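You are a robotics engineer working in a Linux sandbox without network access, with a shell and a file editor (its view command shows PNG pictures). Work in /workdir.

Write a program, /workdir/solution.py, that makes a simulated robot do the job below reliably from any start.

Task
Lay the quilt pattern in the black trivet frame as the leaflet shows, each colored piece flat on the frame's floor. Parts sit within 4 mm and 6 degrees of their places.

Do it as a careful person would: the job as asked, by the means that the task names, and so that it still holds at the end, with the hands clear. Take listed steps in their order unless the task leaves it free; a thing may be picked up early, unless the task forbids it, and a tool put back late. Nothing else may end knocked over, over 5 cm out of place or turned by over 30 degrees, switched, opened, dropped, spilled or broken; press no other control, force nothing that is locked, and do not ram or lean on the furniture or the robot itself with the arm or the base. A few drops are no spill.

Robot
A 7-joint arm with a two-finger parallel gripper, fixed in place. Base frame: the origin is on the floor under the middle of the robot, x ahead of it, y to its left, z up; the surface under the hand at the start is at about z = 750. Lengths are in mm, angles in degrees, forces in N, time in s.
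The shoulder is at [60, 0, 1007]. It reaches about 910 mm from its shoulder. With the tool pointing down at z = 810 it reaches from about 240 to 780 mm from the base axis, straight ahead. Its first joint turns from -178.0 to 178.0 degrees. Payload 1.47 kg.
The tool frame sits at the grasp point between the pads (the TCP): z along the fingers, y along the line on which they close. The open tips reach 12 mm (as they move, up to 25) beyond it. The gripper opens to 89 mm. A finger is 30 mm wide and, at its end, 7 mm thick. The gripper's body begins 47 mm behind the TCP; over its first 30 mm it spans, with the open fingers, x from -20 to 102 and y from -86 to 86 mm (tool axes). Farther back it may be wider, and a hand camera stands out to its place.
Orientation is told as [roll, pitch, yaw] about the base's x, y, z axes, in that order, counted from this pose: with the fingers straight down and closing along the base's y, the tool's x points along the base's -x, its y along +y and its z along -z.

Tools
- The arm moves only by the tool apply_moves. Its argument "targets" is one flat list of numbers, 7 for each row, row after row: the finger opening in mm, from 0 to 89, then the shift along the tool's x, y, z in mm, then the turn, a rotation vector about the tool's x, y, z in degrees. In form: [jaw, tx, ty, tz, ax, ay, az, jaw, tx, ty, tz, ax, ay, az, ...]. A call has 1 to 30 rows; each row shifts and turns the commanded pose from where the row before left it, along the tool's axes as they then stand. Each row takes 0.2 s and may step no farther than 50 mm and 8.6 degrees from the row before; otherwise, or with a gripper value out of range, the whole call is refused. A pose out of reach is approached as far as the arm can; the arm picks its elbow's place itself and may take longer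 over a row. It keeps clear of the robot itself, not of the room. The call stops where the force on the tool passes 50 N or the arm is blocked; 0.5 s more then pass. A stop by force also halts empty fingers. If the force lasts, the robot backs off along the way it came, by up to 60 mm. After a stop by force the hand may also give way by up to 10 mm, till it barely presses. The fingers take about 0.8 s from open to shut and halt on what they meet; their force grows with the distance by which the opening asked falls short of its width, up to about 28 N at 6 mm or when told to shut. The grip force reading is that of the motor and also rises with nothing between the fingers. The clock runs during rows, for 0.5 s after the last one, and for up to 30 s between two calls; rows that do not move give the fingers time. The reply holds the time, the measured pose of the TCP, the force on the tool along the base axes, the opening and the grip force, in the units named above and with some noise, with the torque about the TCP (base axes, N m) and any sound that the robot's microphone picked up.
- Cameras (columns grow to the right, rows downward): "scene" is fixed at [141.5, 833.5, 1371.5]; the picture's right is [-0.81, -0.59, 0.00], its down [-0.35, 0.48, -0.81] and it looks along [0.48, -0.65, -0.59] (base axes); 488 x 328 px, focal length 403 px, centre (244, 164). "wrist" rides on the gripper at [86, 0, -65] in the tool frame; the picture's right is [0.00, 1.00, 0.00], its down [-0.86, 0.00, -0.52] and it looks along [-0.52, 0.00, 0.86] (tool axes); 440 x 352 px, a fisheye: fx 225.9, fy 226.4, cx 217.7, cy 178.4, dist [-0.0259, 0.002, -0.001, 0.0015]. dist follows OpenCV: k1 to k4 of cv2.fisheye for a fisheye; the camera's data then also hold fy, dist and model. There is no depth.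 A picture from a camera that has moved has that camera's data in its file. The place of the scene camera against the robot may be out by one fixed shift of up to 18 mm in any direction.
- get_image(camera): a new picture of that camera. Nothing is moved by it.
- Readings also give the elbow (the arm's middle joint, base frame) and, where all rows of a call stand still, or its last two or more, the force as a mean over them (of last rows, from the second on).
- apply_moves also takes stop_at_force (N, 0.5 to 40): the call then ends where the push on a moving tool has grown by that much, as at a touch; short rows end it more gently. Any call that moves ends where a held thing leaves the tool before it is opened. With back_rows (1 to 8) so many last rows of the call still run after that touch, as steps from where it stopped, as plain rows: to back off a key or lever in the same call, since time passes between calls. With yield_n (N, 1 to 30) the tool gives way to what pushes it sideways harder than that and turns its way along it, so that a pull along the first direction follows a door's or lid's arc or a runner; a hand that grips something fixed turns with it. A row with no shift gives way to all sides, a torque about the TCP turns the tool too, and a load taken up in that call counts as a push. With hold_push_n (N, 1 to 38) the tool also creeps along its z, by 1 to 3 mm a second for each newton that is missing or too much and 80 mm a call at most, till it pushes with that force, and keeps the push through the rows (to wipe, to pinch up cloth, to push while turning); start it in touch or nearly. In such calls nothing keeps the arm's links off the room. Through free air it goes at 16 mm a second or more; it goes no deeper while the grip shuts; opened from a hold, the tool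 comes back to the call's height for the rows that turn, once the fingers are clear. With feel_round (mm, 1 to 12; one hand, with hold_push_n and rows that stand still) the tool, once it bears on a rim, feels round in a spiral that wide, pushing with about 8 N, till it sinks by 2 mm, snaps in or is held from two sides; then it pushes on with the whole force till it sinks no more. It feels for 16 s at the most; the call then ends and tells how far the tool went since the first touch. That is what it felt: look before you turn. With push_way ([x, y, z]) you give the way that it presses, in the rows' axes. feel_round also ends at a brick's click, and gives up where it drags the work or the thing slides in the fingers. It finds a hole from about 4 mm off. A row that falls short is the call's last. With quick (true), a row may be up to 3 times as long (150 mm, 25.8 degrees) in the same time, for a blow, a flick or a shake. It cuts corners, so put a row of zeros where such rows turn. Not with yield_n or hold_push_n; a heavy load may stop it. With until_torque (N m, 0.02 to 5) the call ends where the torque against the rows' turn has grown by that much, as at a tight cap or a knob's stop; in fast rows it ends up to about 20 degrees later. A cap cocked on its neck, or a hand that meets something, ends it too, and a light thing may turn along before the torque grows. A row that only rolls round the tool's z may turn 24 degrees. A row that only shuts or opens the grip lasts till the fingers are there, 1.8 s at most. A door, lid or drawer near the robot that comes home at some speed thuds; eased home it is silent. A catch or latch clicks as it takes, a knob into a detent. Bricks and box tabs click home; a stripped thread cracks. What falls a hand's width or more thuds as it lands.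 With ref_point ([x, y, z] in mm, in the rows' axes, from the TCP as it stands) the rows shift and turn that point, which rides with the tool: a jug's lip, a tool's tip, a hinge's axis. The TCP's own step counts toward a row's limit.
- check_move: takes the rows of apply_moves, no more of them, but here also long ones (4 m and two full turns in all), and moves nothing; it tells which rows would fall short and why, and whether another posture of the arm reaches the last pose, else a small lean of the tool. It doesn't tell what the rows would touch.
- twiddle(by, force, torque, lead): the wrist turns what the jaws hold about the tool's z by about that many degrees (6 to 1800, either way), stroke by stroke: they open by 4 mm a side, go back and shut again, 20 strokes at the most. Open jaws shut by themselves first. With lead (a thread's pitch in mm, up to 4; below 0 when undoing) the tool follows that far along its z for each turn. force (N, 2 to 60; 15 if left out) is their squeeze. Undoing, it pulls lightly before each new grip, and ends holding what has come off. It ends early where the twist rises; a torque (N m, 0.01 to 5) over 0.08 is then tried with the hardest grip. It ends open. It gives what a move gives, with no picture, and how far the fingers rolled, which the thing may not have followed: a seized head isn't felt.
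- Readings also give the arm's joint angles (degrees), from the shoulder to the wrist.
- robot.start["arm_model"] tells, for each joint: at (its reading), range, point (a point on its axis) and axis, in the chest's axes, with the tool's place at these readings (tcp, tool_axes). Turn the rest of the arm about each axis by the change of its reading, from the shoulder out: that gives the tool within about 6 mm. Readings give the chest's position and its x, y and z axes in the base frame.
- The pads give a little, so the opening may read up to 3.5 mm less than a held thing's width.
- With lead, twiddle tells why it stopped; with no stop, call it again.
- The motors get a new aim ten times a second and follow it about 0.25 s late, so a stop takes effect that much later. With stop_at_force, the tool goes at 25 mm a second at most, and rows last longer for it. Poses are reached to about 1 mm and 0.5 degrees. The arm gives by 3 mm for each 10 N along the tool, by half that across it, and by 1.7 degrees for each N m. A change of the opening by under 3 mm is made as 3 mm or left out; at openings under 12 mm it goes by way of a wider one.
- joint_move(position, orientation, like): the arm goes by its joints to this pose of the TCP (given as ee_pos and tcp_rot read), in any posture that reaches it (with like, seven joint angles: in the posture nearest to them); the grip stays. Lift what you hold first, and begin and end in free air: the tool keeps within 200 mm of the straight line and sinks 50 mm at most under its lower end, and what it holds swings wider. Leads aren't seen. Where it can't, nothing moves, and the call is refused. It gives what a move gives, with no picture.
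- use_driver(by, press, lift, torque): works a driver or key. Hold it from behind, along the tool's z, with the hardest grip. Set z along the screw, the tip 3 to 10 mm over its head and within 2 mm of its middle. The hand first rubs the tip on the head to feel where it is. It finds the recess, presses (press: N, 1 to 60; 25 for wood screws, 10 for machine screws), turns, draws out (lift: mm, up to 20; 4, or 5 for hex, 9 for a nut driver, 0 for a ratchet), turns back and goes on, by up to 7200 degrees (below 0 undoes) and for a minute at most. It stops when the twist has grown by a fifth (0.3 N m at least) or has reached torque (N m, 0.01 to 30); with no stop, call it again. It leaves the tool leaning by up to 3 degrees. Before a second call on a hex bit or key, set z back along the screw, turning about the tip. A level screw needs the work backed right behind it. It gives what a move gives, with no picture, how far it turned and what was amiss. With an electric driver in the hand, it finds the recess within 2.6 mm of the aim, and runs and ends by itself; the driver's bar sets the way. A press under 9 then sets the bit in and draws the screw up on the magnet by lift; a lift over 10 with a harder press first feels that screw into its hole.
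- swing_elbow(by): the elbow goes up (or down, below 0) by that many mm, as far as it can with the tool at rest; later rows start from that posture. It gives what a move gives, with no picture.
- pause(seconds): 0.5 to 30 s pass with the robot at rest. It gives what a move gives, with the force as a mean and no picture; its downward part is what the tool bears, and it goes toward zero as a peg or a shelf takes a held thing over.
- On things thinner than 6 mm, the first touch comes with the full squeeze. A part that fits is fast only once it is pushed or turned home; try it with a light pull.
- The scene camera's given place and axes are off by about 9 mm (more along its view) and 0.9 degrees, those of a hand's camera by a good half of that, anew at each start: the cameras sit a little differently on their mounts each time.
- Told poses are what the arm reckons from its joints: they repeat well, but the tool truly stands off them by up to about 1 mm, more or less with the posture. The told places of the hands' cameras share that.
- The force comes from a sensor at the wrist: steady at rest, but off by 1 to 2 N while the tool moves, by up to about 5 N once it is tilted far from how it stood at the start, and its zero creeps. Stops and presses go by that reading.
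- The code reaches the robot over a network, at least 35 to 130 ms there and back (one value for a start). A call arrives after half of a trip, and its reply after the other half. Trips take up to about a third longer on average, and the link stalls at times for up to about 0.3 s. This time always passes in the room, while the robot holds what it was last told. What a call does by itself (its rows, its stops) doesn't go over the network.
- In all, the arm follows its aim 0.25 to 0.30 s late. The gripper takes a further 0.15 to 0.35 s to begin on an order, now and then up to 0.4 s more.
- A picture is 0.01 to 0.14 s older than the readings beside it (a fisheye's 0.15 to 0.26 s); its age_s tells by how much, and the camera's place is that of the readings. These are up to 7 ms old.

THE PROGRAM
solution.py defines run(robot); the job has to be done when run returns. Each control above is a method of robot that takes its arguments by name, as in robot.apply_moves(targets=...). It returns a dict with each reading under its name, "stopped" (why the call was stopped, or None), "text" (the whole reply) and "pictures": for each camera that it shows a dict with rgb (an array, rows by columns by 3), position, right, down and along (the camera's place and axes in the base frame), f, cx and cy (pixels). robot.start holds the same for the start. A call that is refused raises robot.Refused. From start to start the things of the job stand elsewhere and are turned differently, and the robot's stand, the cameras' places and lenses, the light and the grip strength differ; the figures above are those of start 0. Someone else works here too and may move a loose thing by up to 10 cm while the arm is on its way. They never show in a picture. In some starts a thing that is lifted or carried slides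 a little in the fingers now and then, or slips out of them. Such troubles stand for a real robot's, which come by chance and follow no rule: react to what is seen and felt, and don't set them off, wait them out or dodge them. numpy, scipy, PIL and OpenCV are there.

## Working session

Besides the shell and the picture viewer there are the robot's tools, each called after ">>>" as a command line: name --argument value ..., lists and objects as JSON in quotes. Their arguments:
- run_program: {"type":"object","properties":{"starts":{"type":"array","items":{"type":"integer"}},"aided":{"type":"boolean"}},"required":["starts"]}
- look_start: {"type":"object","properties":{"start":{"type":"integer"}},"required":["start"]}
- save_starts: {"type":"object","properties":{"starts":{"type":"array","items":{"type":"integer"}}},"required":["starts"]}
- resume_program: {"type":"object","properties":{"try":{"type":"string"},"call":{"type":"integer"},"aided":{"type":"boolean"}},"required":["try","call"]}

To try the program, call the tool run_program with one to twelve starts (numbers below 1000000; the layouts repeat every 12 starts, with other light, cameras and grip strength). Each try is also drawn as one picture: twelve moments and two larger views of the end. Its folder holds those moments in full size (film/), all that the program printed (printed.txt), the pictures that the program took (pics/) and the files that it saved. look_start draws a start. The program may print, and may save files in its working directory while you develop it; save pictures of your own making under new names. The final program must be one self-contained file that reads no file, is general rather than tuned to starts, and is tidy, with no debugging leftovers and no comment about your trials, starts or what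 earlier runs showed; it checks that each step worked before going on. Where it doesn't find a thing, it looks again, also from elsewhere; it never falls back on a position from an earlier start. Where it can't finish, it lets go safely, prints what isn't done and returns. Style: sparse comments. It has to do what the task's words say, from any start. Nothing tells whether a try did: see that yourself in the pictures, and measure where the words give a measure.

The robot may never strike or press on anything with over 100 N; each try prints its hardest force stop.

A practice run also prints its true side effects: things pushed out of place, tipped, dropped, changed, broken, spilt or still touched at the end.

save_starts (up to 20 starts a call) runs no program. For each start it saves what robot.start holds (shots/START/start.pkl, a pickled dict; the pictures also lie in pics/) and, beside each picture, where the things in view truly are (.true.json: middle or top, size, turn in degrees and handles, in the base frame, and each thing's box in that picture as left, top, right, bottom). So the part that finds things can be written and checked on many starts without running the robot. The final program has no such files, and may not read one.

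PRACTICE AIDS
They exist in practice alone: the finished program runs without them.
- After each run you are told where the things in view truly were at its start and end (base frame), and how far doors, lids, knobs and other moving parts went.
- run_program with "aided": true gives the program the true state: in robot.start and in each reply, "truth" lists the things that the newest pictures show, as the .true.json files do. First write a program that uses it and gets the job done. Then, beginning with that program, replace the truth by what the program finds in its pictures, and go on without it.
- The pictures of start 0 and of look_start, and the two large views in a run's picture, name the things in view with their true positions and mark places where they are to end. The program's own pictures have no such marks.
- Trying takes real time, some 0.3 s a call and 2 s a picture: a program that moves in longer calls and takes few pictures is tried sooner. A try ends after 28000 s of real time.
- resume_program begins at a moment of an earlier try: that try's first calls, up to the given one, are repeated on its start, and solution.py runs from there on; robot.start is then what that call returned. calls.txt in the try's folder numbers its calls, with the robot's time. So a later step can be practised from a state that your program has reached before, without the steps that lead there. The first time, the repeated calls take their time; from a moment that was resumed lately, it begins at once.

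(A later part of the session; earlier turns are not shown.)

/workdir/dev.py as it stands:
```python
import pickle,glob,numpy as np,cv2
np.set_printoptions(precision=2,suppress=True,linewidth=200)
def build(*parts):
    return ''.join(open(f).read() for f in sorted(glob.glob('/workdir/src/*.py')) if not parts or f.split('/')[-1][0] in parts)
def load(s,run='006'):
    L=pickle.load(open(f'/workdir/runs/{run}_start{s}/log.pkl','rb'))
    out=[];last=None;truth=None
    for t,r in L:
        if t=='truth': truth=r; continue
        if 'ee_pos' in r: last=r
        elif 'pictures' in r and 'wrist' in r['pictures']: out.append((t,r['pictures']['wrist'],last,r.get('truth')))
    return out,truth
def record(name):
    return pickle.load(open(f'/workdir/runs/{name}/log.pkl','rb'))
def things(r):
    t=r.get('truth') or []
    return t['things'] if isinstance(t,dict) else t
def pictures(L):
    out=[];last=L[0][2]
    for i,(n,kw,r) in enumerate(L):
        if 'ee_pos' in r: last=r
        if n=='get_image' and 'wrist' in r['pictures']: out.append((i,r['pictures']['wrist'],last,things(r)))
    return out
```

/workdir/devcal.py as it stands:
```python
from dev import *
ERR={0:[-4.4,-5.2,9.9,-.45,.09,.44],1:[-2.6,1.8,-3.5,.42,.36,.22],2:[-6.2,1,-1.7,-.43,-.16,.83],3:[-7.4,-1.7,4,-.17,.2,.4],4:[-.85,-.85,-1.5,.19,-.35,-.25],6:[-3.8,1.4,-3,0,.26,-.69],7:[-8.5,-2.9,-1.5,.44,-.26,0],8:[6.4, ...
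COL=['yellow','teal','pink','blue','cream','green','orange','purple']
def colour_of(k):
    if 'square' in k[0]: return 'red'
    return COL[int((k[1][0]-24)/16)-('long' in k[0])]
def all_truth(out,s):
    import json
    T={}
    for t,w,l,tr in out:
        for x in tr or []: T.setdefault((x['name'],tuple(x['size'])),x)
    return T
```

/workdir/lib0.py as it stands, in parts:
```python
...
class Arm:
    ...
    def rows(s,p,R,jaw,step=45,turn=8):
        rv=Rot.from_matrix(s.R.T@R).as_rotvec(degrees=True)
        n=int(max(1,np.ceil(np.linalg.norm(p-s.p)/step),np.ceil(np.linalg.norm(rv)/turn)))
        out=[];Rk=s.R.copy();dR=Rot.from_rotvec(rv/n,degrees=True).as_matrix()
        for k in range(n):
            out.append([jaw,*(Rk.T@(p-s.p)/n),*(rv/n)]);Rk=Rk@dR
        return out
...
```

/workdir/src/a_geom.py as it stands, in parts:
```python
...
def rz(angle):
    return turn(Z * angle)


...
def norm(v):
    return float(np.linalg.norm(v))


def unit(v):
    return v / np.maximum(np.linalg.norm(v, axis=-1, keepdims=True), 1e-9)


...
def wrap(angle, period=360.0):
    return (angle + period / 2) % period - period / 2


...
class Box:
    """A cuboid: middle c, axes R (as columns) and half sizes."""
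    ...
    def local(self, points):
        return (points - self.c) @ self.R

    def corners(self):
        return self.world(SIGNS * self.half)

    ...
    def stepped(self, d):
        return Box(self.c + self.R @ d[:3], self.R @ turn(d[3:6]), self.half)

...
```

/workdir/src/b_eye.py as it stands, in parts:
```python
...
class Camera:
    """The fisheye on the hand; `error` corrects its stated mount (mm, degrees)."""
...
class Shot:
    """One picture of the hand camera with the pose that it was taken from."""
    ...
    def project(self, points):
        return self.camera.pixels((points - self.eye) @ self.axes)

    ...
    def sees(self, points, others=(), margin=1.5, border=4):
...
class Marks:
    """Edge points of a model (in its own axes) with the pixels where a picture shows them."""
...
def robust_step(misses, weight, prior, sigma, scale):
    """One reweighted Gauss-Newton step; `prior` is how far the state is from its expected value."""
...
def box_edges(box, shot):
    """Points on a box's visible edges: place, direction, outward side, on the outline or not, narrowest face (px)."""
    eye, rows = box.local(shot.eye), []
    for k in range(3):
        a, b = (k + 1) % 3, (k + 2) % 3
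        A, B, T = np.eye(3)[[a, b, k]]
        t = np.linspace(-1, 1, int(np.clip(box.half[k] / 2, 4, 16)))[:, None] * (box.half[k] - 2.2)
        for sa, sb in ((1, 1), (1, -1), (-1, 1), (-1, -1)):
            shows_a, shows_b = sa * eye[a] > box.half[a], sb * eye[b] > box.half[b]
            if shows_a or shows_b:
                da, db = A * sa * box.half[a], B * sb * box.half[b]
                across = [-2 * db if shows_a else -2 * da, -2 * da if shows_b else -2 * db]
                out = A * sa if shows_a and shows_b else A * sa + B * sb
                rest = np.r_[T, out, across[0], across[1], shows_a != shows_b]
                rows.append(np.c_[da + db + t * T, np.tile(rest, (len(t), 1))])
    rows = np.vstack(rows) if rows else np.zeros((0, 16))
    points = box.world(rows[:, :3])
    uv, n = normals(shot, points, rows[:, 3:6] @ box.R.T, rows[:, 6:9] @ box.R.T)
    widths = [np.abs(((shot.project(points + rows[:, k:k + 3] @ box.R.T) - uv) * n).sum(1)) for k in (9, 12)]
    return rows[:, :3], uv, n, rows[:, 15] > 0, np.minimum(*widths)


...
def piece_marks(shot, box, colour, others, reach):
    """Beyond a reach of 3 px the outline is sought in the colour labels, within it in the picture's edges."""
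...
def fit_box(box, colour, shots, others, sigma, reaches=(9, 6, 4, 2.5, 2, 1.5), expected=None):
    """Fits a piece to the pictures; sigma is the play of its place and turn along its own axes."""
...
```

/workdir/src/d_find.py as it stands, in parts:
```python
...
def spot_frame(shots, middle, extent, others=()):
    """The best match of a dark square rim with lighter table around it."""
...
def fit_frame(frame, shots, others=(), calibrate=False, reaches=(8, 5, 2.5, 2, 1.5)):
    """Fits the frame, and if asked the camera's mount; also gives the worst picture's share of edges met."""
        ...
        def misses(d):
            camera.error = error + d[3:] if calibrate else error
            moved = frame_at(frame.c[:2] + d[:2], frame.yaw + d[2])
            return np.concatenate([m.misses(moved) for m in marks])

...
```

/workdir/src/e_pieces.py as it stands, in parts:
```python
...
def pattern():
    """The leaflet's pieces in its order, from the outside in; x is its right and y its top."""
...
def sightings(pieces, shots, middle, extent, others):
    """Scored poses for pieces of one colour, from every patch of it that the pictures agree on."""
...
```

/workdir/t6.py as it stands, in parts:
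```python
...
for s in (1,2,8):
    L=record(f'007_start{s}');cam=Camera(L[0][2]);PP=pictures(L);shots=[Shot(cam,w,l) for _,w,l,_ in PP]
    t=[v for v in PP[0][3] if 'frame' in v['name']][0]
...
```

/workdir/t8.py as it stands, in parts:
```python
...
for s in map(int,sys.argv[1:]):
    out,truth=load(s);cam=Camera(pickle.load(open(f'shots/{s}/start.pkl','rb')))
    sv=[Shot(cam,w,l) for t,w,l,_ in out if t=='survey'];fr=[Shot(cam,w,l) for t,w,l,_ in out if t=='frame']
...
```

```bash
cd /workdir && cat >> dev.py <<'E'
def overlay(shot,boxes,centre,size=60,zoom=5,marks=(),gamma=.8):
    u=np.clip(shot.project(np.array(centre,float)).round().astype(int)-size,0,shot.camera.size-2*size)
    im=(np.clip(shot.rgb[u[1]:u[1]+2*size,u[0]:u[0]+2*size,::-1]/255,0,1)**gamma*255).astype(np.uint8)
    im=cv2.resize(im,None,fx=zoom,fy=zoom,interpolation=cv2.INTER_CUBIC)
    px=lambda uv:np.round(((uv-u+.5)*zoom-.5)*16).astype(np.int32)
    for b in boxes:
        C=b.corners();e=b.local(shot.eye)
        for i in range(8):
            for k,bit in enumerate((4,2,1)):
                if not i&bit:
                    sg=[1 if i&q else -1 for q in (4,2,1)]
                    if any(sg[a]*e[a]>b.half[a] for a in range(3) if a!=k):
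                        cv2.polylines(im,[px(shot.project(np.linspace(C[i],C[i|bit],12)))],False,(255,255,255),1,cv2.LINE_AA,4)
    for m in marks:
        for uv,w in zip(m.uv,m.weight): cv2.circle(im,tuple(px(uv)),32,(0,255,0) if w>.5 else (0,0,255),-1,cv2.LINE_AA,4)
    return im
def sheet(ims,cols,path='v/a.png'):
    ims=list(ims)+[ims[0]*0]*(-len(ims)%cols)
    cv2.imwrite(path,np.vstack([np.hstack(ims[k:k+cols]) for k in range(0,len(ims),cols)]))
E
cat > t9.py <<'E'
from devcal import *
exec(build('a','b','c','d','e'))
import time,sys
ims=[]
for s in map(int,sys.argv[1:]):
    out,truth=load(s);cam=Camera(pickle.load(open(f'shots/{s}/start.pkl','rb')))
    sv=[Shot(cam,w,l) for t,w,l,_ in out if t=='survey'];fr=[Shot(cam,w,l) for t,w,l,_ in out if t=='frame']
    F=spot_frame(sv,TABLE_MIDDLE,(250,400));F1=spot_frame(fr[:1],F.c[:2],(120,120))
    F2,q=fit_frame(F1,fr,calibrate=True,reaches=(20,14,8,5,2.5,2,1.5,1.5))
    P=pattern()
    for k,t in truth.items():
        if 'inlay' not in k[0]: continue
        sh=[Shot(cam,w,l) for tag,w,l,_ in out if tag=='piece %d %d'%(k[1][0],'long' in k[0]) and norm(np.subtract(l['ee_pos'],t['centre']))<170]
        if not sh: continue
        p=[p for p in P if p.colour==colour_of(k) and 2*p.half[0]==k[1][0]][0]
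        r=sightings([p],sh,t['centre'][:2],(100,100),[])
        if not r: print(s,p,'none');continue
        sc,b,_=r[0]
        print(s,p,'%.2f'%sc,(b.c-t['centre']).round(1),'y%.1f t%.1f/%d'%(wrap(b.yaw-t['yaw'],180),b.tilt,t['tilt']),'low %.1f'%(b.c[2]-b.rise),len(sh))
        ims+=[overlay(x,[b],b.c,44,5,[piece_marks(x,b,p.colour,[],1.5)]) for x in sh[:2]]
sheet(ims[:12],4)
E
python3 t9.py 6 4 0 1 2 3 5 7 8 9 10 11
```

```text
6 yellow 24 mm piece 1.69 [-0.6 -0.  -0.9] y0.6 t37.2/38 low 748.0 2
6 yellow 40 mm piece 1.61 [-0.1  0.5 -0.3] y-1.2 t87.2/90 low 748.9 2
6 teal 56 mm piece 1.53 [-0.2 -0.2  0.3] y-0.5 t16.2/14 low 749.0 2
6 green 120 mm piece 1.73 [-0.3  0.5 -1.7] y0.3 t8.6/9 low 747.7 2
4 yellow 40 mm piece 1.59 [ 0.5  0.6 -1.3] y-0.0 t19.6/21 low 748.6 2
4 teal 40 mm piece 1.63 [0.7 0.3 1.7] y-0.6 t15.5/15 low 750.8 2
4 teal 56 mm piece 1.60 [0.8 0.8 1.8] y-0.2 t82.8/14 low 750.2 2
4 pink 72 mm piece 1.75 [-0.1  0.7 -1.9] y-0.7 t89.7/90 low 747.9 2
0 red 24 mm piece 1.58 [-1.5 -0.5 -0.2] y-83.8 t30.6/32 low 750.1 2
0 blue 72 mm piece 1.54 [-0.4 -1.9 -2.7] y-0.2 t11.4/10 low 747.1 2
1 yellow 40 mm piece 1.78 [ 0.1  0.  -0.5] y0.0 t88.3/90 low 749.1 2
1 pink 56 mm piece 1.76 [-0.2  0.3 -1.3] y0.1 t7.8/11 low 749.5 2
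2 yellow 24 mm piece 1.62 [-0.1  0.3  0.1] y0.1 t87.2/90 low 749.6 2
2 teal 56 mm piece 1.58 [-1.2  0.2  1.6] y-0.2 t14.2/13 low 750.5 2
3 teal 40 mm piece 1.65 [-2.2  0.6 -1. ] y1.5 t16.3/20 low 748.7 2
3 orange 136 mm piece 1.66 [-0.8  1.7 -0.3] y0.7 t14.5/12 low 748.8 2
5 teal 40 mm piece 1.75 [-1.4 -0.3  0.2] y0.3 t89.9/90 low 750.2 2
5 cream 104 mm piece 1.68 [-0.2 -0.5 -1. ] y-0.4 t36.6/39 low 747.8 2
7 red 24 mm piece 1.77 [-1.1  0.4 -1.5] y-0.5 t11.4/18 low 750.6 2
7 blue 72 mm piece 1.87 [-0.3 -0.1 -1.6] y-0.8 t89.8/90 low 748.2 2
8 teal 56 mm piece 1.62 [ 0.5 -1.2 -0.2] y0.6 t14.9/11 low 748.7 2
9 yellow 24 mm piece 1.66 [ 0.   0.1 -1.8] y1.1 t33.0/38 low 748.3 2
9 teal 56 mm piece 1.71 [ 0.5  0.1 -0.5] y-0.5 t9.6/10 low 749.4 2
9 cream 88 mm piece 1.64 [ 0.   0.7 -1.9] y0.1 t8.9/9 low 749.0 2
9 orange 136 mm piece 1.72 [-0.3 -0.4 -1.4] y-0.0 t8.1/13 low 749.3 2
10 teal 40 mm piece 1.61 [-0.1  0.3 -0.6] y-0.7 t14.1/13 low 749.0 2
11 yellow 24 mm piece 1.62 [-0.   0.6 -1.8] y-1.2 t3.8/28 low 753.0 2
11 teal 56 mm piece 1.72 [ 0.2  0.3 -1.3] y-1.0 t8.7/11 low 749.0 2
11 cream 88 mm piece 1.64 [ 0.3 -0.6 -0.7] y-0.4 t9.2/9 low 748.9 2
```

View /workdir/v/a.png

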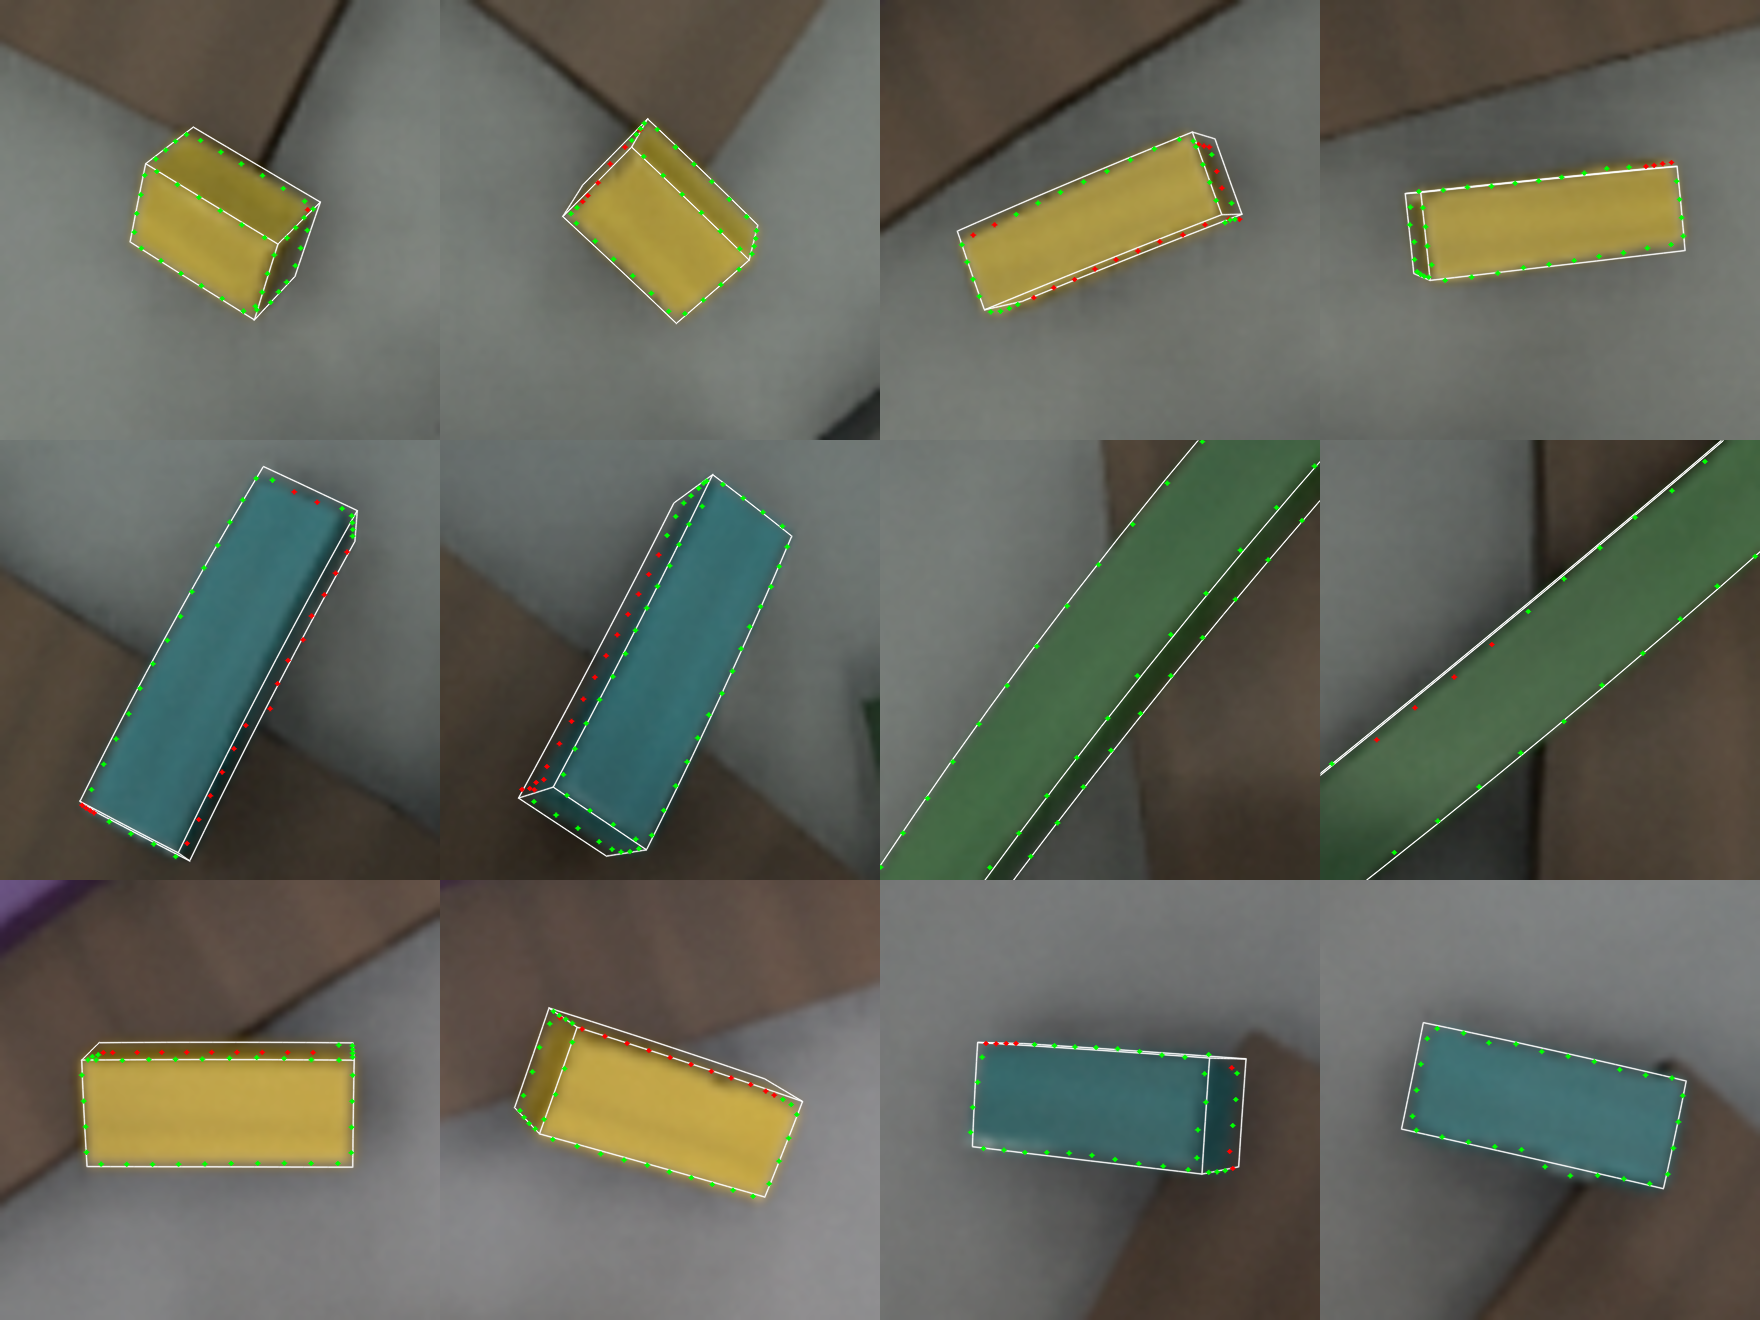

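```bash
cd /workdir && cat > t10.py <<'E'
from devcal import *
exec(build('a','b','c','d','e'))
import time,sys
R=[]
for s in (1,2,8):
    L=record(f'007_start{s}');cam=Camera(L[0][2]);PP=pictures(L);shots=[Shot(cam,w,l) for _,w,l,_ in PP]
    F=spot_frame(shots[:1],(550,80),(120,120));F,q=fit_frame(F,shots,calibrate=True,reaches=(20,14,8,5,2.5,2,1.5,1.5));print(s,q,cam.error)
    T={}
    for p in PP:
        for t in p[3]:
            if 'inlay' in t['name']: T[t['name'],tuple(t['size'])]=t
    for k,t in T.items():
        if t['tilt']>0 or norm(np.subtract(t['centre'],F.c))>270: continue
        b=Box(t['centre'],rz(t['yaw']),np.array([*k[1][:2],12.7])/2);col=colour_of(k)
        b.c[2]=t['foot_top_z'][0]+6.35
        sh=[x for x in shots if x.sees(b.corners(),border=15).all()]
        if len(sh)<4: continue
        b,q=fit_box(b,col,sh,[],[3,3,2,.1,.1,3],reaches=(2.5,2))
        for it in range(4):
            M=[piece_marks(x,b,col,[],1.5) for x in sh]
            def mis(d):
                G=b.stepped(d[:6]);return np.concatenate([Marks(m.shot,m.points+np.where(np.abs(np.abs(m.points)-b.half)<1e-6,np.sign(m.points),0)*d[6:],m.uv,m.n,1).misses(G) for m in M])
            d,sd=robust_step(mis,np.concatenate([m.weight for m in M]),np.zeros(9),[3,3,2,.1,.1,3,1,1,1],.6)
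            b=b.stepped(d[:6]);b.half=b.half+d[6:]
        print('  ',col,k[1][0],len(sh),2*b.half-[*k[1][:2],0],sd[6:]*2,'top %.2f'%(b.c[2]+b.half[2]),'%.2f'%np.median(np.abs(mis(np.zeros(9)))))
E
python3 t10.py
```

```text
1 0.8597785977859779 [-1.96  2.12 -3.56  0.24  0.23  0.43]
   yellow 24.0 6 [-0.4  -0.49 11.16] [0.38 0.23 0.44] top 770.34 0.15
   pink 72.0 4 [-0.36 -0.49 11.3 ] [0.68 0.33 0.36] top 770.90 0.14
2 0.9154929577464789 [-5.    0.48 -1.61 -0.69  0.07  0.35]
   pink 72.0 4 [-0.94 -0.46 11.53] [0.43 0.31 0.36] top 770.87 0.15
8 0.8548387096774194 [ 7.5  -1.74 -2.95  0.1  -0.21  0.25]
   yellow 24.0 9 [0.24 0.59 9.84] [0.51 0.37 0.4 ] top 770.53 0.42
   yellow 40.0 8 [-0.08  0.43 11.  ] [0.36 0.31 0.29] top 770.41 0.27
   pink 72.0 9 [-0.08 -0.19 11.62] [0.38 0.15 0.36] top 770.34 0.26
   blue 72.0 5 [-0.33 -0.26 10.85] [0.58 0.2  0.39] top 770.06 0.20
```

```bash
cd /workdir && python3 - <<'E'
s=open('src/b_eye.py').read()
old=s[s.index("                rest = np.r_[T, out"):s.index("    rows = np.vstack(rows) if rows")]
new='''                rest = np.r_[T, out, across[0], across[1], shows_a != shows_b]
                ray = np.abs(eye - da - db)
                normal = unit(A * sa + B * sb if shows_a and shows_b else A * sa * ray[b] + B * sb * ray[a])
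                rounded = da + db + 0.9 * normal - (A * sa + B * sb)
                rows.append(np.c_[rounded + t * T, np.tile(rest, (len(t), 1))])
'''
s=s.replace(old,new)
open('src/b_eye.py','w').write(s)
E
python3 t9.py 6 4 0 1 2 3 5 7 8 9 10 11
```

```text
6 yellow 24 mm piece 1.82 [-0.8 -0.3  0.5] y0.9 t36.3/38 low 749.6 2
6 yellow 40 mm piece 1.67 [-0.3  0.6 -0. ] y0.8 t85.7/90 low 749.1 2
6 teal 56 mm piece 1.68 [-0.3 -0.6  1.1] y0.2 t13.0/14 low 751.6 2
6 green 120 mm piece 1.84 [-0.5  0.4 -1.1] y0.3 t8.5/9 low 748.8 2
4 yellow 40 mm piece 1.62 [-0.9  1.  -1.2] y-1.0 t10.2/21 low 750.8 2
4 teal 40 mm piece 1.68 [0.5 0.4 2.8] y-0.4 t14.7/15 low 752.2 2
4 teal 56 mm piece 1.72 [0.7 0.1 0.2] y-0.2 t12.8/14 low 750.6 2
4 pink 72 mm piece 1.70 [-0.1  0.7 -1.4] y-0.8 t89.4/90 low 748.4 2
0 red 24 mm piece 1.71 [-1.3 -0.6  0.6] y-83.6 t30.0/32 low 750.6 2
0 blue 72 mm piece 1.68 [-0.1 -1.7 -1.4] y-0.4 t9.6/10 low 749.3 2
1 yellow 40 mm piece 1.77 [0.  0.2 0.3] y-0.0 t88.7/90 low 749.8 2
1 pink 56 mm piece 1.80 [-0.2  0.4 -0.3] y-0.0 t7.0/11 low 750.9 2
2 yellow 24 mm piece 1.65 [-0.4  0.2  0.7] y-0.4 t88.6/90 low 750.2 2
2 teal 56 mm piece 1.82 [-0.9 -0.1  1.6] y-0.3 t12.5/13 low 751.1 2
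3 teal 40 mm piece 1.77 [-2.4  0.  -1.4] y1.3 t18.2/20 low 748.3 2
3 orange 136 mm piece 1.78 [-0.6  1.4  0.7] y0.9 t11.8/12 low 750.1 2
5 teal 40 mm piece 1.83 [-1.2 -0.2  0.4] y0.1 t89.8/90 low 749.9 2
5 cream 104 mm piece 1.88 [-0.2 -0.4  0.4] y-0.3 t35.8/39 low 749.0 2
7 red 24 mm piece 1.87 [-0.9  0.7 -1.1] y-88.3 t16.0/18 low 749.4 2
7 blue 72 mm piece 1.86 [-0.3 -0.1 -1.3] y-0.8 t89.8/90 low 748.7 2
8 teal 56 mm piece 1.73 [ 1.  -1.5  0.4] y0.7 t10.4/11 low 750.3 2
9 yellow 24 mm piece 1.77 [-0.3  0.3 -0.9] y0.7 t32.8/38 low 749.2 2
9 teal 56 mm piece 1.77 [0.3 0.2 0.4] y-0.5 t9.9/10 low 750.2 2
9 cream 88 mm piece 1.76 [-0.1  0.4 -1.3] y0.1 t9.0/9 low 749.5 2
9 orange 136 mm piece 1.91 [-0.3 -0.1 -0.3] y0.1 t10.7/13 low 750.3 2
10 teal 40 mm piece 1.73 [-0.2  0.3  0.3] y-0.7 t13.2/13 low 750.2 2
11 yellow 24 mm piece 1.69 [ 0.3 -0.3 -2.7] y-1.9 t4.1/28 low 751.9 2
11 teal 56 mm piece 1.76 [ 0.3  0.4 -0.6] y-0.6 t7.6/11 low 750.2 2
11 cream 88 mm piece 1.83 [ 0.3 -0.5 -0.4] y-0.4 t8.8/9 low 749.5 2
```

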